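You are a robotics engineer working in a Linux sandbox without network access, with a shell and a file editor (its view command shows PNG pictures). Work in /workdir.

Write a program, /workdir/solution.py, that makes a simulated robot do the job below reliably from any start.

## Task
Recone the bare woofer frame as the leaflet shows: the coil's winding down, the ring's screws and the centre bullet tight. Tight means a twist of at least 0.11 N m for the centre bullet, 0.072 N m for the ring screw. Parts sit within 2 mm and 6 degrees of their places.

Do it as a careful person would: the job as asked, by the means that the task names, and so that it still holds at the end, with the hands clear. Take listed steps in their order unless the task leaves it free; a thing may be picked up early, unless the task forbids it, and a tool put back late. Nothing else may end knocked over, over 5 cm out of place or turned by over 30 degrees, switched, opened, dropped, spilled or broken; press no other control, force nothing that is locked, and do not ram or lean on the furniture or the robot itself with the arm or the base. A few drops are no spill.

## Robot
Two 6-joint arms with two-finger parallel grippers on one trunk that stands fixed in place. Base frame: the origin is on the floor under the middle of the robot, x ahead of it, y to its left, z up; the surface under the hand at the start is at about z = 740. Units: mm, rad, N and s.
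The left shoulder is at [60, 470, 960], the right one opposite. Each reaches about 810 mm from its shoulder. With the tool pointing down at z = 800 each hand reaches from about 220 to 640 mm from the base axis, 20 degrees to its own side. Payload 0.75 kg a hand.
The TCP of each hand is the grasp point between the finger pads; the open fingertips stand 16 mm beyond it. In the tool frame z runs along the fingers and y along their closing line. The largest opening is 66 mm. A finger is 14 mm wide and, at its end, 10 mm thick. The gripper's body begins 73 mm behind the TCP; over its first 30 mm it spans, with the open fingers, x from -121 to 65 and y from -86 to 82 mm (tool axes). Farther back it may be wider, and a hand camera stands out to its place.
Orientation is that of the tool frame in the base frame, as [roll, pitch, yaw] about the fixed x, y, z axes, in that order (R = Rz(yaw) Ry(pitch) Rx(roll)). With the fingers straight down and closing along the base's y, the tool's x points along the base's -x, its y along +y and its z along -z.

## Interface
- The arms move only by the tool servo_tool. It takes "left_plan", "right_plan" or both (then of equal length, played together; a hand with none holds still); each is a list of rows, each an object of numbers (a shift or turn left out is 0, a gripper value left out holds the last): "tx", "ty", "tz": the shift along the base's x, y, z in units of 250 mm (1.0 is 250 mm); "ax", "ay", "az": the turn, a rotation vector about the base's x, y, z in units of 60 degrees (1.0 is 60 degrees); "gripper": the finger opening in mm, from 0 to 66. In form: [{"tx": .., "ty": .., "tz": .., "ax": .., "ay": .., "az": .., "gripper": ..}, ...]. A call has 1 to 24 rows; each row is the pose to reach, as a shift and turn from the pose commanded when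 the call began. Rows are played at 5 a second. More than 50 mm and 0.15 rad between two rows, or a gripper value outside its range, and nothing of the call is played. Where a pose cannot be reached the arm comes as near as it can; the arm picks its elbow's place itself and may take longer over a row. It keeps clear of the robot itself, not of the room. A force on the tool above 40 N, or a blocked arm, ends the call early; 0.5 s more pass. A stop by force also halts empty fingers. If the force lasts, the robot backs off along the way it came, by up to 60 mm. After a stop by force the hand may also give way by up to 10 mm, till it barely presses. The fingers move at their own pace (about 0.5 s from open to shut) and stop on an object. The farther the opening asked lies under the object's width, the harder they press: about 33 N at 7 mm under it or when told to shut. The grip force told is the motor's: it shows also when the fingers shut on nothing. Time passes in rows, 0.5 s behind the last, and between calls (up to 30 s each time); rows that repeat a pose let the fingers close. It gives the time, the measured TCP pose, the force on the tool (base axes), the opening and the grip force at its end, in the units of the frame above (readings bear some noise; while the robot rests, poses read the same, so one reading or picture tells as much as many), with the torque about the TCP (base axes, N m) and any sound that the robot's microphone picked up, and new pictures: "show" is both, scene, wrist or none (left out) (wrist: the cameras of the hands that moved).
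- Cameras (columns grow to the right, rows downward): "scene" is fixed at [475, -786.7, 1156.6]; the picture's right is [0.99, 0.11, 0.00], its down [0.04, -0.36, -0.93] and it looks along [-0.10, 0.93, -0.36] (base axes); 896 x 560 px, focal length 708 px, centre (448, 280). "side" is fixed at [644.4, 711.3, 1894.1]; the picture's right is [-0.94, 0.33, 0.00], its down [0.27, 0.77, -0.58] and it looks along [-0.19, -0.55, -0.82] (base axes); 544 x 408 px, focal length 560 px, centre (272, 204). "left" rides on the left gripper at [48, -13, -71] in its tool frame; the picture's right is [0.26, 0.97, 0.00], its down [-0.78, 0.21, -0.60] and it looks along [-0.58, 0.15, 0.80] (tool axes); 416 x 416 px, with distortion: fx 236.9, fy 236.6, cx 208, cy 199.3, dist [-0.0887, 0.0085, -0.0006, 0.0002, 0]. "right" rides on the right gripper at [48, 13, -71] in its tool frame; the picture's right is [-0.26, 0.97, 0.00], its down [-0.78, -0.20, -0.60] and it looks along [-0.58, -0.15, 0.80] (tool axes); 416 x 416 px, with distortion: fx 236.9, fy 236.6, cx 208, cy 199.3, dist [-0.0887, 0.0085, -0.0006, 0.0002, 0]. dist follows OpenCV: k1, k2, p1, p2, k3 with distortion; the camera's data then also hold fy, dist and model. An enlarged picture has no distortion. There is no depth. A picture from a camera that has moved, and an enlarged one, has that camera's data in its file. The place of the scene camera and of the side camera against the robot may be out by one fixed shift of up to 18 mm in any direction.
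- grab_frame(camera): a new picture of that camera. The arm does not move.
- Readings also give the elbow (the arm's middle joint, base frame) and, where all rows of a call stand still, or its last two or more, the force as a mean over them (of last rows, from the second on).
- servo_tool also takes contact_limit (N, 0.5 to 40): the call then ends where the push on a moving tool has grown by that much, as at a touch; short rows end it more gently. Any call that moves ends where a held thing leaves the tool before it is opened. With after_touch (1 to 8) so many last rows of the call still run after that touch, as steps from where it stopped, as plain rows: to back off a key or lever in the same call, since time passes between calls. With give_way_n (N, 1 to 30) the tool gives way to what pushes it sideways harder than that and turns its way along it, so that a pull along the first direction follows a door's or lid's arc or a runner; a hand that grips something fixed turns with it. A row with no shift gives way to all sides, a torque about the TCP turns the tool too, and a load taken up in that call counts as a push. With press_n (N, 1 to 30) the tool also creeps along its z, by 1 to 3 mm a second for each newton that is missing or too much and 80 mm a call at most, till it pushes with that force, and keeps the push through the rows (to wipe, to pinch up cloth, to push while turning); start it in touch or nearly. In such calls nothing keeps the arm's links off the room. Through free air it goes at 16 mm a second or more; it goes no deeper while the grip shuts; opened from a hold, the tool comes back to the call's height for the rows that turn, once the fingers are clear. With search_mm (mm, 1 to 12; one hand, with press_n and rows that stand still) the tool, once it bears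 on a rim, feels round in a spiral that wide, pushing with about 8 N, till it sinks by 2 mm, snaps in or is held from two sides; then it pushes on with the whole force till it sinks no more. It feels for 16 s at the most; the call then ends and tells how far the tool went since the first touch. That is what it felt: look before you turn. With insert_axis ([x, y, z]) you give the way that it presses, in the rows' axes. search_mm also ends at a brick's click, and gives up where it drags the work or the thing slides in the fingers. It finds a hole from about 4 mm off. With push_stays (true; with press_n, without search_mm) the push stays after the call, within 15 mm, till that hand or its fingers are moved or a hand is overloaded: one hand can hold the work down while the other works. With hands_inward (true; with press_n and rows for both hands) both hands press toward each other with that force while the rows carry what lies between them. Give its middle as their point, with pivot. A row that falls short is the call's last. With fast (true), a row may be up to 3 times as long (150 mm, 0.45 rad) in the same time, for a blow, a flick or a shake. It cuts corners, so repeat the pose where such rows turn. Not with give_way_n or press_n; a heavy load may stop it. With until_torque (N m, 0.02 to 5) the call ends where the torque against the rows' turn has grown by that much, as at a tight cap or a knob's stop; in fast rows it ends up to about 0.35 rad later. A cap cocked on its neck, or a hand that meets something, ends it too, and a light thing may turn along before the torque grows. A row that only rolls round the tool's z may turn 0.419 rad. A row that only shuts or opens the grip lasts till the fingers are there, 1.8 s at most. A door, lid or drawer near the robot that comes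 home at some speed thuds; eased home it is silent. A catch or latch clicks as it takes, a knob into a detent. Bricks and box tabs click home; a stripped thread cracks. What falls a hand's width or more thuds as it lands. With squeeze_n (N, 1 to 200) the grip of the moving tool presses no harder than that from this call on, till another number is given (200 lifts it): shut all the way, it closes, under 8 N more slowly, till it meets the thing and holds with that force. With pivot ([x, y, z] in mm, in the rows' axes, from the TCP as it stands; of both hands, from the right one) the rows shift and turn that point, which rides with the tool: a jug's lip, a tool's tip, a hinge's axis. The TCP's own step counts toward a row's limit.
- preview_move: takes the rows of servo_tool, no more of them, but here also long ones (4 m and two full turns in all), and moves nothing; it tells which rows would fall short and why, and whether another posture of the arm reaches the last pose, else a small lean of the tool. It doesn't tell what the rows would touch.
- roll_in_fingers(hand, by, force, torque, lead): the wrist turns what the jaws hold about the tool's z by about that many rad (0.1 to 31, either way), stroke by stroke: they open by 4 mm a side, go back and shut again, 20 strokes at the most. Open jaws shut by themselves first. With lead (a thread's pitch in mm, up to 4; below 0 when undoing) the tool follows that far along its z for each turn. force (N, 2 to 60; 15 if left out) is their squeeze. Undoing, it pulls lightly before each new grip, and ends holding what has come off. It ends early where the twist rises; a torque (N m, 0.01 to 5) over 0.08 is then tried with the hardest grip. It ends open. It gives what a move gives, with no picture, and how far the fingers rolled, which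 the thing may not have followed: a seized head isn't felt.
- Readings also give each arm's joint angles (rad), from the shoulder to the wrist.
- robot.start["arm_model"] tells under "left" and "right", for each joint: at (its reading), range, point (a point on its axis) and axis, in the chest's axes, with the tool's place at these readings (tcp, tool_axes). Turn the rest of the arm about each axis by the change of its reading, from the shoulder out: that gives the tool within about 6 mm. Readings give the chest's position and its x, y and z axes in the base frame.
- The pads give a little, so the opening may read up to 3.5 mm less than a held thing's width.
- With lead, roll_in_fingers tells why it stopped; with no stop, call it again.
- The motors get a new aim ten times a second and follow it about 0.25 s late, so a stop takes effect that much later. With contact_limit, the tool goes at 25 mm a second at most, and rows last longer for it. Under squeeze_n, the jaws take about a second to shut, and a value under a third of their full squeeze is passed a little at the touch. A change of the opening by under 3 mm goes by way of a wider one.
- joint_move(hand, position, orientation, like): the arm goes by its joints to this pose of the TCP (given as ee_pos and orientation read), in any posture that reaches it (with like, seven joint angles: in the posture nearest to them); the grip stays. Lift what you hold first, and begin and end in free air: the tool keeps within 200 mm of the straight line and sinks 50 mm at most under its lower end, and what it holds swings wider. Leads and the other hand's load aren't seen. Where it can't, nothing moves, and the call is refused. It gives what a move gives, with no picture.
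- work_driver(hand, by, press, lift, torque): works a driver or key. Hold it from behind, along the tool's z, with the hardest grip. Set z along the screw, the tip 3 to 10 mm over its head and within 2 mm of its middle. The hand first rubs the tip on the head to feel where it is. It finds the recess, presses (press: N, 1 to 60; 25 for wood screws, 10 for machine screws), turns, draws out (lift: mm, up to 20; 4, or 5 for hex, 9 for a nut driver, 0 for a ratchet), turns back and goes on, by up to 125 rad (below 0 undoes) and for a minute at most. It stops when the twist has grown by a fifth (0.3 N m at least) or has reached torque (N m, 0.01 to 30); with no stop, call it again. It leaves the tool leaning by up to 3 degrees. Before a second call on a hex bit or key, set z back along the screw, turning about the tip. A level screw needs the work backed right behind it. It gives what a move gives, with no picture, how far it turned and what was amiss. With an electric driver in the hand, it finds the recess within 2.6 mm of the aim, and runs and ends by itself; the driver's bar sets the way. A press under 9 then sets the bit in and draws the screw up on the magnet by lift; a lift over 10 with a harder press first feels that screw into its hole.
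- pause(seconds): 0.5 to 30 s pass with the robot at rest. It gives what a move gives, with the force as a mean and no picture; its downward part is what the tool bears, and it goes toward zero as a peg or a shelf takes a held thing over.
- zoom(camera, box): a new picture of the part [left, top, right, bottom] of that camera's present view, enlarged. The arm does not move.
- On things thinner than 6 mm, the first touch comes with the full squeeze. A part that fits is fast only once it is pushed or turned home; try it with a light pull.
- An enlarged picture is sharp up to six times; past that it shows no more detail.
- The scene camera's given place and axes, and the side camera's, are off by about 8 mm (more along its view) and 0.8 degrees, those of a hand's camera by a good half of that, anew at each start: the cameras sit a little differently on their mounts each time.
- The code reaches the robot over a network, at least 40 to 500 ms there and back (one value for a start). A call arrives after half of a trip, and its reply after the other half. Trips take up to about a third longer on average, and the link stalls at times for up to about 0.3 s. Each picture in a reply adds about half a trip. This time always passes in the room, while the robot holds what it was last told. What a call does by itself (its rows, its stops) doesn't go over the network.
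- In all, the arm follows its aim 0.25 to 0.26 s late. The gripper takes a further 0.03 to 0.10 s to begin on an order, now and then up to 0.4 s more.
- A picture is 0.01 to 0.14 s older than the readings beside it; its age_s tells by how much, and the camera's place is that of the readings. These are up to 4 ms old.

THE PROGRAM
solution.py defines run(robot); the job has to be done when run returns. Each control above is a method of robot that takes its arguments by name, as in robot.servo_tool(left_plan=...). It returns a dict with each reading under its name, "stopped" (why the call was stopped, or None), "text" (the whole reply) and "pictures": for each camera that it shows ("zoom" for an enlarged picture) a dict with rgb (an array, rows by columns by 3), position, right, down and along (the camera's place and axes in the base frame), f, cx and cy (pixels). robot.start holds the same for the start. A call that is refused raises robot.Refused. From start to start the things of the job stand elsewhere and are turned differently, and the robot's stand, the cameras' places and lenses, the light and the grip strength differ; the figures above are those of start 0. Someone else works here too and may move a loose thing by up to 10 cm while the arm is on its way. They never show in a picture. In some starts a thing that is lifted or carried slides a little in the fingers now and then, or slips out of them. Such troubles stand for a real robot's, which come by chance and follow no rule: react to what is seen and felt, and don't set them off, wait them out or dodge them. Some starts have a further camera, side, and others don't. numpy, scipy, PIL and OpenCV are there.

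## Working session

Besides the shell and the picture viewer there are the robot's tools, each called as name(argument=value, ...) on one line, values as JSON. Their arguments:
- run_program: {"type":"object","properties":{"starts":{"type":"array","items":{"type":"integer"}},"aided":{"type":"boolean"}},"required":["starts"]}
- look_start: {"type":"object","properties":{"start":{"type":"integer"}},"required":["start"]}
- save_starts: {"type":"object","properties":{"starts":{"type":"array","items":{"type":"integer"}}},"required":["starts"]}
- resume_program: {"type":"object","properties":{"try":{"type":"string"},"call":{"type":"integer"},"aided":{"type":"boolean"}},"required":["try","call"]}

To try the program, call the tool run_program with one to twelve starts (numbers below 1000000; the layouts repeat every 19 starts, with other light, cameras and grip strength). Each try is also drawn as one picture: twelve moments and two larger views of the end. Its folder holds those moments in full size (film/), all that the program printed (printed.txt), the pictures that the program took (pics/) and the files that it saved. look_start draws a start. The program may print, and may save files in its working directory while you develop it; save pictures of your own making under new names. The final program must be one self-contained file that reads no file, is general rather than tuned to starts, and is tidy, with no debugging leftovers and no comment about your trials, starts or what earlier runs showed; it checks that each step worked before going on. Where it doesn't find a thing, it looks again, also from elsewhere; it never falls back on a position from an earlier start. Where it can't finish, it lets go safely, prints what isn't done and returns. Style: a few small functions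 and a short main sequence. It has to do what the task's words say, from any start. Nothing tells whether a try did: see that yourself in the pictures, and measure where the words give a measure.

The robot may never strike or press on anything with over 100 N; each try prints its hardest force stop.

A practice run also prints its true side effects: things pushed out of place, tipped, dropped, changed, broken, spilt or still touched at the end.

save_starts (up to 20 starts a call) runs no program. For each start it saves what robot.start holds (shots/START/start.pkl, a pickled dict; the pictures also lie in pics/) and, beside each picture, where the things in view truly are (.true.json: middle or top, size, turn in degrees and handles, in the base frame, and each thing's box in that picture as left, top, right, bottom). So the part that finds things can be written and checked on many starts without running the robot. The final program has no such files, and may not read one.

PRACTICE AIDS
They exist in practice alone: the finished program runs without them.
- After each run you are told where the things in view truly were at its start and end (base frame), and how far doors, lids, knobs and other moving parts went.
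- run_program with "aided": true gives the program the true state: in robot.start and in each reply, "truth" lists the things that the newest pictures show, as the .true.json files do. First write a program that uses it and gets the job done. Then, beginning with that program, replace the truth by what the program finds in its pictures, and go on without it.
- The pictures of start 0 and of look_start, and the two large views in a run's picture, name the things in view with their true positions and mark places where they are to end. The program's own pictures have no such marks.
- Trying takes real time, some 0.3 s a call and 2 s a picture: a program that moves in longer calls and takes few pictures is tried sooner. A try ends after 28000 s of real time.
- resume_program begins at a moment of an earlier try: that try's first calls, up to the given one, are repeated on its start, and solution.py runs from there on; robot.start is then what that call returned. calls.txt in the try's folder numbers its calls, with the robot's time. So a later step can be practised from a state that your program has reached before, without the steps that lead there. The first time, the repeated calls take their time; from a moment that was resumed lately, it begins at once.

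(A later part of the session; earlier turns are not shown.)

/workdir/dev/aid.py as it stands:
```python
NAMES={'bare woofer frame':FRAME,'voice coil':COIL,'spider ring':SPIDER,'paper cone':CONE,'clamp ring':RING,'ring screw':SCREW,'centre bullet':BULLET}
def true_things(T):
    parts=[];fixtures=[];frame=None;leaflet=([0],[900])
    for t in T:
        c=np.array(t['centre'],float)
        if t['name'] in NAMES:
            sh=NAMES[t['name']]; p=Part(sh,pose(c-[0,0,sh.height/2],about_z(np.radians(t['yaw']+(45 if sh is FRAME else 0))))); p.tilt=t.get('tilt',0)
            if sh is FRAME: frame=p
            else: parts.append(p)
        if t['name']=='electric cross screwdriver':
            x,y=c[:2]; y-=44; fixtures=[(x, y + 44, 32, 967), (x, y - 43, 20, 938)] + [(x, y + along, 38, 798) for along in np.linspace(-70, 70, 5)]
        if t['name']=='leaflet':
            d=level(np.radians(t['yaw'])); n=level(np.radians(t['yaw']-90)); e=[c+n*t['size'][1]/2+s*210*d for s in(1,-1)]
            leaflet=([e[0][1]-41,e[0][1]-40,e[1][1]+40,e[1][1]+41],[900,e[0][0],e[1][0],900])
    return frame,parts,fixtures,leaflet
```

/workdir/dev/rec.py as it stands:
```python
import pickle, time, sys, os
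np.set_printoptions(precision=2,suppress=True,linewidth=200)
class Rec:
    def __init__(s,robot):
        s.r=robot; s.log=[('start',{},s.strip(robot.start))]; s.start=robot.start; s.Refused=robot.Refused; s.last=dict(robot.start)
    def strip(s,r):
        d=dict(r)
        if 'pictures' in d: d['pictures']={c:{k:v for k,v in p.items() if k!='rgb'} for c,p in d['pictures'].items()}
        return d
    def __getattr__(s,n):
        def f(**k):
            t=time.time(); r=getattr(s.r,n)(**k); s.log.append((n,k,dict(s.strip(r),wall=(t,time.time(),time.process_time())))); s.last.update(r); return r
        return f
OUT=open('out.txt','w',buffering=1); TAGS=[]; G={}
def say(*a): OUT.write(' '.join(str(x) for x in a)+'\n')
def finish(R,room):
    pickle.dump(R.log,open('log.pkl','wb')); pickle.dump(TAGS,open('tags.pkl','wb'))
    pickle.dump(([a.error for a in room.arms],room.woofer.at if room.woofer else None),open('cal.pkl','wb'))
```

View /workdir/v/a.png

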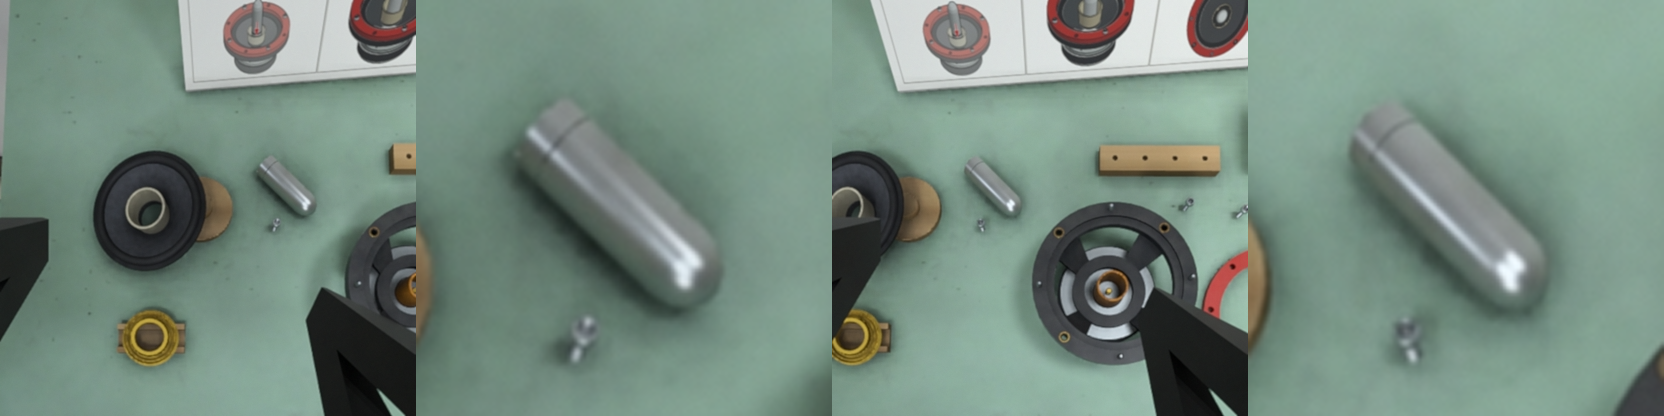

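```bash
cd /workdir && wc -l src/*.py dev/*.py && cat build.sh
```

```text
    85 src/a_geometry.py
   168 src/b_arm.py
   128 src/c_parts.py
   133 src/d_vision.py
    95 src/e_finding.py
   140 src/f_planning.py
    64 src/g_calibrate.py
    57 src/h_survey.py
   180 src/i_handling.py
    35 src/z_main.py
    15 dev/aid.py
    49 dev/base.py
    63 dev/cal.py
    17 dev/cal2.py
    25 dev/cal3.py
    29 dev/e1.py
    23 dev/e10.py
    23 dev/e11.py
    11 dev/e12.py
    22 dev/e13.py
    23 dev/e14.py
    28 dev/e15.py
    30 dev/e16.py
    37 dev/e17.py
    35 dev/e2.py
    20 dev/e3.py
    15 dev/e4.py
    16 dev/e5.py
    34 dev/e6.py
    31 dev/e7.py
    49 dev/e8.py
    21 dev/e9.py
    18 dev/geo.py
    22 dev/h1.py
    11 dev/h2.py
     8 dev/jl.py
    18 dev/kin.py
    33 dev/lib.py
    13 dev/load.py
    64 dev/mock.py
    11 dev/p5.py
    15 dev/play.py
    19 dev/play2.py
    23 dev/play3.py
    10 dev/plot.py
    17 dev/q1.py
     8 dev/q10.py
    18 dev/q11.py
    21 dev/q12.py
     6 dev/q13.py
    12 dev/q14.py
    14 dev/q15.py
    14 dev/q16.py
     7 dev/q17.py
     6 dev/q18.py
    32 dev/q19.py
    12 dev/q2.py
    16 dev/q20.py
    14 dev/q21.py
    14 dev/q22.py
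    14 dev/q23.py
    14 dev/q24.py
     8 dev/q25.py
    14 dev/q26.py
    12 dev/q27.py
     7 dev/q28.py
    27 dev/q29.py
    10 dev/q3.py
    31 dev/q30.py
    28 dev/q4.py
     8 dev/q5.py
    34 dev/q6.py
    29 dev/q7.py
    28 dev/q8.py
    19 dev/q9.py
    18 dev/rec.py
     9 dev/sh2.py
    11 dev/show.py
     8 dev/sv.py
    22 dev/t1.py
    64 dev/trace.py
  2592 total
#!/bin/bash
# build.sh: final program;  build.sh dev/eN.py: program + recorder + experiment
cd /workdir; if [ -n "$1" ]; then cat src/*.py dev/rec.py dev/aid.py dev/trace.py "$@" > solution.py; else cat src/*.py > solution.py; fi; python3 -m py_compile solution.py
```

```bash
cd /workdir && cat src/a_geometry.py src/b_arm.py src/c_parts.py
```

```text
"""Recone the woofer: coil, spider, cone, clamp ring, four screws, centre bullet.

The arms' readings are off by millimetres and degrees, so each arm is first calibrated on the woofer
frame with its hand camera. Parts are located, on the bench and in the fingers, by fitting their outlines.
Lengths are in mm; poses are 4 x 4 matrices in the base frame.
"""
from dataclasses import dataclass
from itertools import combinations

import cv2
import numpy as np
from scipy.optimize import least_squares, linear_sum_assignment
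from scipy.spatial.transform import Rotation

BENCH = 740.0
RIM = 805.0
TALLEST = 970.0
UP = np.array([0.0, 0.0, 1.0])
inv, norm = np.linalg.inv, np.linalg.norm


class Trouble(Exception):
    """A step could not be done."""


# ---------------------------------------------------------------- geometry

def turn(vector):
    return cv2.Rodrigues(np.array(vector, float))[0]


def turn_vector(rotation):
    return Rotation.from_matrix(rotation).as_rotvec()


def about_y(angle):
    return turn([0, angle, 0])


def about_z(angle):
    return turn([0, 0, angle])


def pose(position=(0, 0, 0), rotation=None):
    matrix = np.eye(4)
    matrix[:3, 3] = position
    if rotation is not None:
        matrix[:3, :3] = rotation
    return matrix


def nudged(matrix, step):
    """The pose shifted by step[:3] and turned about its own origin by step[3:], both in the outer axes."""
    return pose(matrix[:3, 3] + step[:3], turn(step[3:]) @ matrix[:3, :3])


def shifted(matrix, shift):
    return pose(matrix[:3, 3] + shift, matrix[:3, :3])


def gap(start, end):
    """The step that nudges one pose onto another."""
    return np.r_[end[:3, 3] - start[:3, 3], turn_vector(end[:3, :3] @ start[:3, :3].T)]


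def placed(matrix, points):
    return np.asarray(points, float) @ matrix[:3, :3].T + matrix[:3, 3]


def heading(vector):
    return np.arctan2(vector[1], vector[0])


def level(angle):
    return np.stack([np.cos(angle), np.sin(angle), np.zeros_like(angle)], -1)


def wrapped(angle, period=2 * np.pi):
    return (angle + period / 2) % period - period / 2


def hand_down(yaw, tilt=0.0):
    """Fingers down, leaning by tilt about their closing line so that they point toward yaw."""
    return about_z(yaw) @ about_y(np.pi - tilt)


# ---------------------------------------------------------------- arms

UPPER_ARM, UPPER_ARM_BEND, FOREARM, HAND = 305.85, 0.196, 300.0, 199.8
REACH = 597.0
JOINT_GIVE = np.array([4.0, 7.5, 5.0, 25.0, 13.0, 0.0]) / 1000  # rad of lag for each N m
LEAD_UP = np.array([1.5, 8.0, 5.0, 2.0, 4.0, 2.0]) / 1000  # lag at which friction lets a joint go
LEAD_DOWN = np.array([1.5, 22.0, 5.0, 2.0, 4.0, 2.0]) / 1000
TIP = np.array([3.3, 0, 16])  # the middle of the fingers' ends
ROW_UNITS = np.repeat([250, np.pi / 3], 3)
DEGREE = np.pi / 180
ERROR_SPREAD = np.r_[np.array([1, 1, 1, 3, 3, 3]) * DEGREE, [4.0] * 3, [0.5 * DEGREE] * 2, [4.0] * 3, [0.5 * DEGREE] * 3]


def forward(q):
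    """The tool's pose, seen from the shoulder, at these six joint angles."""
    waist, pitch = about_z(q[0]), q[1] + q[2]
    wrist = waist @ (UPPER_ARM * about_y(q[1] + UPPER_ARM_BEND)[:, 2] + FOREARM * about_y(pitch)[:, 2])
    rotation = waist @ about_y(pitch) @ about_z(q[3]) @ about_y(q[4]) @ about_z(q[5])
    return pose(wrist + HAND * rotation[:, 2], rotation)


def backward(tool):
    """The joint angles, elbow up, for a tool pose seen from the shoulder."""
    wrist = tool[:3, 3] - HAND * tool[:3, 2]
    span = min(norm(wrist), UPPER_ARM + FOREARM - 1e-3)
    bend = np.arccos((span ** 2 - UPPER_ARM ** 2 - FOREARM ** 2) / (2 * UPPER_ARM * FOREARM))
    upper = np.arctan2(norm(wrist[:2]), wrist[2]) - np.arctan2(FOREARM * np.sin(bend), UPPER_ARM + FOREARM * np.cos(bend))
    rest = (about_z(heading(wrist)) @ about_y(upper + bend)).T @ tool[:3, :3]
    return np.array([heading(wrist), upper - UPPER_ARM_BEND, bend + UPPER_ARM_BEND, heading(rest[:, 2]),
                     np.arccos(np.clip(rest[2, 2], -1, 1)), np.arctan2(rest[2, 1], -rest[2, 0])])


def jacobian(q):
    return np.array([gap(forward(q), forward(q + step)) for step in np.eye(6) * 1e-5]).T / 1e-5


def lead(travel):
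    """How far the command must run ahead of joints that are to travel this way."""
    return np.where(travel > 0, LEAD_UP, LEAD_DOWN) * np.clip(travel / 0.004, -1, 1)


def camera_pose(picture):
    axes = np.array([picture["right"], picture["down"], picture["along"]]).T
    return pose(picture["position"], Rotation.from_matrix(axes).as_matrix())


class Arm:
    """One arm. Its poses are true ones: the readings, corrected by the calibrated errors."""

    def __init__(self, robot, name):
        self.robot, self.name = robot, name
        self.side = 1 if name == "left" else -1
        self.shoulder = np.array(robot.start["arm_model"][name]["point"][1]) + robot.start["chest position"]
        self.error = np.zeros(len(ERROR_SPREAD))
        self.load, self.sightings, self.resting = None, [], False
        self.lens = robot.start["pictures"][name]
        self.note(robot.start)
        self.aim = -UP
        self.mount = inv(shifted(forward(self.q), self.shoulder)) @ camera_pose(self.lens)

    def note(self, reply):
        rotation = Rotation.from_euler("xyz", reply[self.name + "_orientation"]).as_matrix()
        self.q = backward(pose(reply[self.name + "_ee_pos"] - self.shoulder, rotation))
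        self.opening = reply[self.name + "_gripper_width"]
        self.reply, self.force = reply, np.array(reply[self.name + "_wrist_force"])
        moment = reply[self.name + "_moment"] - np.cross(HAND * rotation[:, 2], self.force) / 1000
        self.lag = -JOINT_GIVE * (jacobian(self.q).T @ np.r_[self.force / 1000, moment])
        return reply

    def base(self, error):
        return pose(self.shoulder + error[6:9], turn([error[9], error[10], 0]))

    def tool(self, q=None, error=None):
        q, error = self.q if q is None else q, self.error if error is None else error
        return self.base(error) @ forward(q + error[:6])

    def eye(self, error=None):
        """The hand camera's pose in the tool frame."""
        return nudged(self.mount, (self.error if error is None else error)[11:])

    def joints(self, tool):
        return backward(inv(self.base(self.error)) @ tool) - self.error[:6]

    def span(self, tool):
        """How far the wrist is from the shoulder at this pose."""
        return norm(tool[:3, 3] - HAND * tool[:3, 2] - self.shoulder - self.error[6:9])

    def awkwardness(self, tool):
        """Small where the arm is at ease in this pose, and infinite where it is out of reach."""
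        if not 200 < self.span(tool) < REACH:
            return np.inf
        q = self.joints(tool)
        if abs(q[3]) > 1.6 or not 0.3 < q[4] < 2.1 or abs(q[5]) > 2.85:
            return np.inf
        return 0.03 * abs(q[3]) + 0.015 * abs(q[5]) + 0.3 * max(0, (self.span(tool) - 555) / 30) ** 2

    def play(self, steps, gripper=None, **options):
        """Plays rows given as steps, in mm and rad, from the present command."""
        rows = [dict(zip(("tx", "ty", "tz", "ax", "ay", "az"), map(float, step / ROW_UNITS))) for step in steps]
        if gripper is not None:
            rows = [dict(row, gripper=float(gripper)) for row in rows]
        reply = self.note(self.robot.servo_tool(**{self.name + "_plan": rows}, **options))
        self.aim = forward(self.q)[:3, 2] if reply["stopped"] else turn(steps[-1][3:]) @ self.aim
        if self.load and self.opening < 0.35 * self.load.shape.width:
            lost, self.load = self.load, None
            raise Trouble(f"the {lost.shape.name} slipped out of the fingers")
        return reply

    def take_aim(self):
        """Commands the present pose outright, so that the commanded direction of the fingers is known."""
        self.aim = forward(self.q)[:3, 2]
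        self.note(self.robot.joint_move(hand=self.name, position=list(self.reply[self.name + "_ee_pos"]),
                                        orientation=list(self.reply[self.name + "_orientation"]),
                                        like=list(self.reply[self.name + "_joint angles"])))

    def follow(self, path, **options):
        """Plays a path of joint angles, leading each joint so that friction does not bend it."""
        for first in range(0, len(path), 22):
            part, command = [self.q] + path[first:first + 22], forward(self.q + self.lag)
            steps = [gap(command, forward(b + lead((b - a) * len(path)))) for a, b in zip(part, part[1:])]
            if self.play([steps[0] / 2] + steps + steps[-1:], **options)["stopped"]:
                return False
        return True

    def line(self, goal, pace=25.0, start=None):
        start = self.tool() if start is None else start
        step = gap(start, goal)
        count = int(max(norm(step[:3]) / pace, norm(step[3:]) / 0.09)) + 1
        return [self.joints(nudged(start, step * (i + 1) / count)) for i in range(count)]

    def arc(self, goal, start=None):
        start, end = self.q if start is None else self.joints(start), self.joints(goal)
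        poses = [forward(q) for q in np.linspace(start, end, 9)]
        steps = np.array([gap(a, b) for a, b in zip(poses, poses[1:])])
        count = int(8 * max(norm(steps[:, :3], axis=1).max() / 28, norm(steps[:, 3:], axis=1).max() / 0.11)) + 1
        return list(np.linspace(start, end, count + 1)[1:])

    def move(self, goal, pace=25.0, **options):
        return self.follow(self.line(goal, pace), **options)

    def correct(self, goal, sink, gain=0.5, **options):
        """One step toward a pose, going down by sink. The elbow stays and the shoulder never turns back, for their friction."""
        miss = gap(self.tool(), goal) * [gain, gain, 0, 0.3, 0.3, 0.3] - np.r_[sink * UP, 0, 0, 0]
        for joints in ([0, 1, 3, 4, 5], [0, 3, 4, 5]):
            weights, travel = np.array([1, 1, 0.5, 15, 15, 15]), np.zeros(6)
            effect = jacobian(self.q + self.error[:6])[:, joints]
            travel[joints] = np.linalg.lstsq(effect * weights[:, None], miss * weights, rcond=None)[0]
            if sink > 0 and travel[1] > 0:
                break
        step = jacobian(self.q) @ travel
        return self.play([step / 2, step], **options)

    def glide(self, goal, tolerance=0.5, tries=14):
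        """Homes in on a pose from above."""
        for count in range(tries):
            miss = gap(self.tool(), goal)
            if norm(miss[:2]) < tolerance + 0.1 * max(0, count - 6) and miss[2] > -0.6:
                break
            self.correct(goal, -0.5 * miss[2] * (miss[2] < -0.6))
        return gap(self.tool(), goal)

    def relax(self):
        """Stops pushing: the command goes to where the arm is."""
        self.follow([self.q])

    def grip(self, opening, **options):
        return self.play([np.zeros(6)] * 2, gripper=opening, **options)


# ---------------------------------------------------------------- the parts

# Edge colours are mixes of red, green and blue that rise where an outline is crossed outward.
BRIGHTER = np.array([1, 1, 1]) / 3
GREENER = np.array([-1, 1, 0.0])
BLUER = np.array([-0.5, -0.5, 1])
NEAR, FAR, ALL = 1, -1, 0

# Tones are greenness, blueness and brightness against the bench's: their middles and their spreads.
BARE = (0, 0, 0), (0.07, 0.07, 0.7)
BLACK = (-0.16, 0.07, -0.85), (0.12, 0.12, 0.5)
RED = (-1.07, -0.5, -0.3), (0.35, 0.3, 1)
YELLOW = (-0.38, -0.97, -0.5), (0.2, 0.3, 1)
AMBER = (-0.47, -0.68, -0.5), (0.15, 0.22, 0.8)
WOOD = (-0.39, -0.45, -0.05), (0.12, 0.15, 0.5)
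STEEL = (-0.14, 0.05, 0), (0.08, 0.07, 0.7)
PAPER = (-0.17, 0, 0.25), (0.08, 0.1, 0.4)


def silhouette(body, eye, spacing):
    """Points round a convex turned body as seen from eye, and the outward normals of the planes of sight there."""
    rims = np.vstack([radius * level(np.linspace(0, 2 * np.pi, 32, endpoint=False)) + z * UP for radius, z in body])
    axes = np.linalg.svd([rims.mean(axis=0) - eye])[2]
    seen = (rims - eye) @ axes.T
    corners = rims[cv2.convexHull(np.float32(seen[:, 1:] / seen[:, :1]), returnPoints=False)[:, 0]]
    sides = np.roll(corners, -1, axis=0) - corners
    ends = np.cumsum(norm(sides @ axes[1:].T, axis=1))
    along = np.interp(np.arange(0, ends[-1], spacing), np.r_[0, ends], np.arange(len(ends) + 1))
    which = along.astype(int)
    points = corners[which] + (along - which)[:, None] * sides[which]
    normals = np.cross(points - eye, sides[which])
    return points, normals * np.sign(normals @ (eye - rims.mean(axis=0)))[:, None]


@dataclass(eq=False)
class Shape:
    """A turned part, with its origin under its middle. Heights in the woofer count from the frame's foot."""
    name: str
    radius: float
    height: float
    mark: tuple  # its tone, and the height and the two radii at which that shows from above
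    circles: list = ()  # edges: radius, z, side that shows, colour, and a middle if off the axis
    bodies: list = ()  # convex bodies whose silhouettes show, the upper first, each as its corners (radius, z)
    holes: tuple = ()  # how many there are on the hole circle, their height and the colour that stands out there
    stands: float = 0  # how high over the bench it waits
    leans: float = 0  # and how far from level
    grip_height: float = 0  # where the fingers end on it
    width: float = 0  # how wide it is there
    entry: float = 0  # the height of its bottom where it first meets the woofer
    seat: float = 0  # where it comes to rest
    home: float = 0  # and, if it has a thread, where it is tight
    turn_height: float = 0  # where in the woofer the fingers end while they turn it
    torque: float = 0  # the twist to give it

    def hull(self):
        rim = self.radius * level(np.linspace(0, 2 * np.pi, 16, endpoint=False))
        return np.vstack([rim, rim + self.height * UP])

    def outline(self, eye):
        """Points on the edges seen from eye, the outward normals of the planes of sight there, and their colours."""
        points, normals, colours = [np.zeros((0, 3))], [np.zeros((0, 3))], []
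        for radius, z, side, colour, *middle in self.circles:
            outward = level(np.linspace(0, 2 * np.pi, int(16 + 2 * radius), endpoint=False))
            spots = radius * outward + z * UP + sum(middle)
            across = np.cross(np.cross(UP, outward), eye - spots) * np.sign(eye[2] - z)
            seen = side * np.sum(outward * (eye - spots), axis=1) * (eye[2] - z) >= 0
            points += [spots[seen]]
            normals += [across[seen]]
            colours += [colour] * seen.sum()
        for body in self.bodies:
            spots, across = silhouette(body, eye, self.radius / 8)
            seen = ((spots - eye) @ normals[-1].T > 0).any(axis=1) | (body is self.bodies[0])
            points += [spots[seen]]
            normals += [across[seen]]
            colours += [GREENER] * seen.sum()
        return np.vstack(points), np.vstack(normals), np.array(colours)


HOLE_CIRCLE = 68.0
HOLES = HOLE_CIRCLE * level(np.pi / 4 * np.arange(8))
INSERTS = HOLES[::2]
FRAME = Shape("frame", 75, 72, (BLACK, 65, 63, 74),
              [(74.7, 65, FAR, BRIGHTER), (74.7, 54, NEAR, BRIGHTER)]
              + [(4.66, 65, ALL, -BRIGHTER, spot) for spot in INSERTS] + [(3.26, 65, ALL, BRIGHTER, spot) for spot in INSERTS],
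              holes=(4, 65, -BLUER))
COIL = Shape("coil", 14.5, 40, (AMBER, 39, 11, 15),
             [(12.4, 40, ALL, BRIGHTER)], [[(14.3, 0.5), (14.3, 40)]],
             grip_height=27, width=28.6, entry=26, seat=12)
SPIDER = Shape("spider", 29, 8, (YELLOW, 4, 16, 28),
               [(28.6, 2, FAR, BLUER), (28.7, 0.3, NEAR, BLUER), (18.5, 8, ALL, -BRIGHTER), (15, 8, ALL, BRIGHTER)],
               stands=10, grip_height=3.3, width=37, entry=52, seat=34)
CONE = Shape("cone", 61.5, 28, (BLACK, 20, 28, 60),
             [(61.2, 22, FAR, BRIGHTER), (61.2, 19.5, NEAR, BRIGHTER), (21, 28, ALL, -BRIGHTER), (18.5, 28, ALL, BRIGHTER)],
             stands=4, leans=0.2, grip_height=17, width=42, entry=52, seat=42)
RING = Shape("ring", 75, 8, (RED, 6, 60, 74),
             [(74.8, 7.6, FAR, GREENER), (74.8, 0, NEAR, GREENER), (58.6, 7.6, NEAR, -GREENER), (58.6, 0, FAR, -GREENER)]
             + [(3.3, 7.6, NEAR, BRIGHTER, spot) for spot in HOLES],
             holes=(8, 7.6, -BRIGHTER), grip_height=1.5, width=16.2, entry=72, seat=65)
RINGED_FRAME = Shape("frame", 75, 78, (RED, 72, 60, 74), [(radius, z + 65, *rest) for radius, z, *rest in RING.circles],
                     holes=(8, 72.6, GREENER))
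SCREW = Shape("screw", 4.4, 18, (STEEL, 15, 0, 4.5), bodies=[[(4.4, 13.9), (4.4, 17.4), (3.6, 18)], [(2, 0), (2.4, 0.4), (2.4, 14)]],
              grip_height=13, width=8.6, entry=73, seat=64, home=59, turn_height=73.4, torque=0.1)
BULLET = Shape("bullet", 11.5, 74, (STEEL, 64, 0, 10), bodies=[[(11.5, 0), (11.5, 59), (10, 65), (6.2, 70.5), (2, 74)]],
               grip_height=48, width=23, entry=52, seat=33, home=26, turn_height=77, torque=0.15)


class Part:
    """A thing of the job, where it was last seen."""

    def __init__(self, shape, at):
        self.shape, self.at = shape, at

    def middle(self):
        return placed(self.at, self.shape.height / 2 * UP)

    def hull(self):
        return placed(self.at, self.shape.hull())

    def post(self):
        """The upright cylinder (x, y, radius, top) that holds it."""
        return (*self.middle()[:2], norm((self.hull() - self.middle())[:, :2], axis=1).max(), self.hull()[:, 2].max())

    def like_poses(self):
        """Its pose, turned about its axis in the ways that make no difference."""
        count = self.shape.holes[0] if self.shape.holes else 36 if self.at[2, 2] > 0.9 else 2
        return [self.at @ pose(rotation=about_z(2 * np.pi * i / count)) for i in range(count)]
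```

```bash
cd /workdir && cat src/d_vision.py src/e_finding.py
```

```text
# ---------------------------------------------------------------- seeing

FINGER = np.array([[-2.3, 0, 16.3], [8.8, 0, 16.3], [8.8, 2, 16.3], [-25, 5, -60], [-25, 60, -60], [20, 7.5, -42], [20, 30, -42]])


def finger_points(opening, side):
    return (FINGER + [0, opening / 2, 0]) * [1, side, 1]


def lens_pixel(arm, point):
    """Where a point shows in the hand camera's own, distorted picture, and how far ahead of it the point lies."""
    seen = placed(inv(arm.tool() @ arm.eye()), point)
    flat = seen[:2] / seen[2]
    square, (k1, k2) = flat @ flat, arm.lens["dist"][:2]
    return flat * (1 + k1 * square + k2 * square ** 2) * arm.lens["f"] + [arm.lens["cx"], arm.lens["cy"]], seen[2]


class View:
    """An enlarged picture from a hand camera, in log colours, with the fingers blanked out."""

    def __init__(self, arm, box):
        picture = arm.robot.zoom(camera=arm.name, box=[float(edge) for edge in box])["pictures"]["zoom"]
        self.arm, self.f, self.middle = arm, picture["f"], np.array([picture["cx"], picture["cy"]]) - 0.5
        self.q = backward(shifted(camera_pose(picture) @ inv(arm.mount), -arm.shoulder))
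        self.rgb = picture["rgb"]
        self.colours = np.log(cv2.GaussianBlur(picture["rgb"].astype(np.float32), (0, 0), 0.7) + 10)
        green = self.colours[(abs(self.colours @ GREENER - 0.2) < 0.14) & (self.colours @ BLUER > -0.2)]
        self.bench = np.median(green, axis=0) if len(green) else np.full(3, np.nan)
        for side in (-1, 1):
            self.blank(placed(arm.tool(self.q), finger_points(arm.opening, side)))

    def blank(self, points):
        cv2.fillConvexPoly(self.colours, cv2.convexHull(self.pixels(points).round().astype(np.int32)), (np.nan,) * 3)

    def camera(self, error=None):
        return self.arm.tool(self.q, error) @ self.arm.eye(error)

    def pixels(self, points, camera=None):
        seen = placed(inv(self.camera() if camera is None else camera), points)
        return seen[..., :2] / np.maximum(seen[..., 2:], 1) * self.f + self.middle

    def shows(self, part):
        pixels = self.pixels(part.hull())
        return (pixels.max(axis=0) > 0).all() and (pixels.min(axis=0) < len(self.rgb)).all()

    def sample(self, pixels):
        x, y = pixels.astype(np.float32).transpose(2, 0, 1)
        return cv2.remap(self.colours, x, y, cv2.INTER_LINEAR, borderValue=(np.nan,) * 3)


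def look(arm, point, radius):
    """A view of a ball of this radius round a point, from where the hand is."""
    size = len(arm.lens["rgb"])
    pixel, depth = lens_pixel(arm, point)
    half = np.clip(radius * arm.lens["f"] / depth, size / 12, size / 2)
    pixel = np.clip(pixel, half, size - half)
    return View(arm, np.r_[pixel - half, pixel + half])


def eyed(arm, part, margin=6):
    return look(arm, part.middle(), np.hypot(part.shape.radius, part.shape.height / 2) + margin)


def agreed(rises, normals):
    """Where, on its line across the outline, each edge lies at the one shift of the picture that suits most of them."""
    middle = (rises.shape[1] - 1) / 2
    shifts = np.mgrid[-middle:middle:41j, -middle:middle:41j].reshape(2, -1)
    places = np.rint(middle + normals @ shifts[:, norm(shifts, axis=0) <= middle]).astype(int)
    votes = np.take_along_axis(np.minimum(rises, 0.3), places, axis=1).sum(axis=0)
    return places[:, votes.argmax()]


class Edges:
    """The edges found in a view within reach (mm) of a shape's expected outline. On steel, any change of colour counts."""

    def __init__(self, view, shape, at, reach):
        self.view, self.camera = view, view.camera()
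        camera = inv(at) @ self.camera
        points, normals, colours = shape.outline(camera[:3, 3])
        normals = (normals @ camera[:3, :3])[:, :2]
        normals /= norm(normals, axis=1, keepdims=True)
        self.pixel = max(np.median(placed(inv(camera), points)[:, 2]), 20) / view.f
        self.blur = max(1.0, 0.15 / self.pixel)
        count = int(max(reach / self.pixel / self.blur, 1.5) * 2) + 2
        steps = np.arange(-count, count + 1) * self.blur / 2
        expected = view.pixels(placed(at, points))
        shades = np.exp(view.sample(expected[:, None] + steps[:, None] * normals[:, None]))
        shades /= np.nansum(shades, axis=1, keepdims=True) / np.maximum(np.isfinite(shades).sum(axis=1, keepdims=True), 1)
        visible = np.isfinite(shades[:, count - 3:count + 4]).all(axis=(1, 2))
        changes = np.nan_to_num(shades[:, 3:] + shades[:, 2:-1] - shades[:, 1:-2] - shades[:, :-3])
        rises = likely = np.einsum("nsc,nc->ns", changes, colours)
        if shape.mark[0] is STEEL:
            rises = 3 * norm(changes, axis=2)
            likely = rises * (abs(np.arange(rises.shape[1]) - agreed(rises, normals)[:, None]) < 4)
        best = 1 + likely[:, 1:-1].argmax(axis=1)
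        before, peak, after = (rises[np.arange(len(best)), best + i] for i in (-1, 0, 1))
        offsets = steps[best] + self.blur * (0.75 + (before - after) / np.minimum(before - 2 * peak + after, -1e-6) / 4)
        good = visible & (peak > 0.12) & (peak >= before) & (peak >= after)
        self.points, self.normals, self.visible = points[good], normals[good], visible.sum()
        self.found = (expected + offsets[:, None] * normals)[good]

    def misses(self, at, error=None):
        pixels = self.view.pixels(placed(at, self.points), self.camera if error is None else self.view.camera(error))
        return np.sum((pixels - self.found) * self.normals, axis=1) / self.blur


def tamed(misses, scale):
    """Residuals in which strays count for little."""
    return np.sign(misses) * np.sqrt(np.log1p((misses / scale) ** 2))


def refit(part, views, spread, reaches=(4, 2, 1, 0.5), least=0.4):
    """Moves a part, free by spread in its own axes, to suit the views; returns the share of its outline found, or 0."""
    spread, free = np.diag(spread) if np.ndim(spread) == 1 else spread, np.zeros(len(spread))

    def at(free):
        return part.at @ nudged(np.eye(4), free @ spread)

    def misses(free):
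        tried = at(free)
        return np.concatenate([free] + [tamed(e.misses(tried), max(0.5, reach / e.pixel / e.blur / 4)) for e in edges])

    views = [view for view in views if view.shows(part)]
    for reach in reaches:
        edges = [Edges(view, part.shape, at(free), reach) for view in views]
        free = least_squares(misses, free, max_nfev=8, ftol=1e-3).x
    share = sum(np.sum(abs(e.misses(at(free))) < 1) for e in edges) / max(sum(e.visible for e in edges), 30)
    if share < least:
        return 0.0
    part.at = at(free)
    return share


# ---------------------------------------------------------------- finding

CELL = 1.5
PLAN = np.stack(np.meshgrid(np.arange(200, 700, CELL), np.arange(-560, 500, CELL), [0.0], indexing="ij"), -1)[:, :, 0]


def known_mean(layers):
    count = np.isfinite(layers).sum(axis=0)
    return np.where(count, np.nansum(layers, axis=0) / np.maximum(count, 1), np.nan)


def tone_plan(views, tone, height):
    """How well a plan of the bench, drawn at this height over it, shows a tone in the mean of the views."""
    plans = []
    for view in views:
        tones = (view.colours - view.bench) @ np.array([GREENER, BLUER, BRIGHTER]).T
        likeness = np.exp(-np.sum(((tones - tone[0]) / tone[1]) ** 2, axis=2)).astype(np.float32)
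        axes = np.array([[0, CELL, 0], [CELL, 0, 0], PLAN[0, 0] + (BENCH + height) * UP - view.camera()[:3, 3]]).T
        lens = np.array([[view.f, 0, view.middle[0]], [0, view.f, view.middle[1]], [0, 0, 1]])
        plans.append(cv2.warpPerspective(likeness, lens @ view.camera()[:3, :3].T @ axes, PLAN.shape[1::-1],
                                         flags=cv2.INTER_LINEAR | cv2.WARP_INVERSE_MAP, borderValue=np.nan))
    return known_mean(plans)


def ring_mean(plan, inner, outer):
    """The mean of a plan on a ring round each point, where enough of it is seen."""
    line = np.arange(-int(outer / CELL), int(outer / CELL) + 1) * CELL
    radii = np.hypot(line[:, None], line[None])
    kernel = ((radii >= inner) & (radii <= outer)).astype(np.float32)
    seen, total = (cv2.filter2D(layer.astype(np.float32), -1, kernel, borderType=cv2.BORDER_CONSTANT)
                   for layer in (np.isfinite(plan), np.nan_to_num(plan)))
    return np.where(seen > 0.35 * kernel.sum(), total / np.maximum(seen, 1), np.nan)


def spots(views, shape, height):
    """Places on the bare bench where the shape's mark shows at this height, the likeliest first."""
    tone, _, inner, outer = shape.mark
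    plan = tone_plan(views, tone, height)
    score = ring_mean(plan, inner, outer) - 1.5 * np.nan_to_num(ring_mean(plan, outer + 4, outer + 10))
    score = np.nan_to_num(score) * (ring_mean(tone_plan(views, BARE, height), outer + 4, outer + 25) > 0.25)
    while score.max() > (0.17 if tone is STEEL else 0.08):
        spot = PLAN.reshape(-1, 3)[score.argmax()]
        yield spot
        score[norm(PLAN - spot, axis=2) < outer + 10] = 0


def hole_angle(part, views):
    """How far the part's holes are turned from where its pose has them."""
    count, z, colour = part.shape.holes
    angles = np.radians(np.arange(360))
    points = placed(part.at, (HOLE_CIRCLE + np.arange(-4, 5))[:, None, None] * level(angles) + z * UP)
    shades = np.vstack([view.sample(view.pixels(points)) @ colour for view in views])
    folded = np.nan_to_num(known_mean((shades - np.nanmedian(shades)).reshape(-1, 360 // count)))
    return wrapped(angles[np.argmax(sum(np.roll(folded, shift) for shift in range(-3, 4)))], 2 * np.pi / count)


def settle(part, views, loose=0.0):
    """Fits a part that is only roughly placed; loose frees its height and tilt. Returns the share of its outline found."""
    leans = part.shape.leans + loose
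    spread = [4, 4, 30 * leans, leans, leans, 0]
    refit(part, views, spread, (10, 6, 4, 2), least=0.1)
    if part.shape.holes:
        part.at, spread[5] = part.at @ pose(rotation=about_z(hole_angle(part, views))), 0.03
    return refit(part, views, spread, (3, 2, 1, 0.5))


def find(shape, views, count=1, yaw=0.0, loose=0.0):
    """Up to count parts of this shape. Those of steel are too faint to fit from afar."""
    parts = []
    for spot, _ in zip(spots(views, shape, shape.stands + shape.mark[1]), range(count + 3)):
        part = Part(shape, pose(spot + (BENCH + shape.stands) * UP, about_z(yaw)))
        if len(parts) < count and (shape.mark[0] is STEEL or settle(part, views, loose)):
            parts.append(part)
    return parts


def find_drivers(views):
    """The screwdrivers and the wooden block they stand in, as upright cylinders."""
    wood = np.nan_to_num(tone_plan(views, WOOD, 58))
    score = cv2.blur(wood, (131, 53)) - cv2.blur(wood, (161, 83))
    row, column = np.unravel_index(score.argmax(), score.shape)
    if score.max() < 0.1:
        return []
    across = np.pad(wood[row:row + 50, max(column - 60, 0):column + 60].mean(axis=1), (0, 3))
    x, y, _ = PLAN[row, column] + [CELL * np.argmax(across[:-3] - across[3:]) - 42, 0, 0]
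    return [(x, y + 44, 32, 967), (x, y - 43, 20, 938)] + [(x, y + along, 38, 798) for along in np.linspace(-70, 70, 5)]


def find_leaflet(views):
    """The foot of the leaning leaflet, as x over y."""
    paper = cv2.blur(np.nan_to_num(tone_plan(views, PAPER, 0)), (25, 5)) * (PLAN[..., 0] > 570) > 0.45
    foot = np.where(paper.any(axis=0), PLAN[paper.argmax(axis=0), 0, 0], 900.0)
    return PLAN[0, :, 1], cv2.erode(foot[None], np.ones((1, 33), np.uint8))[0]
```

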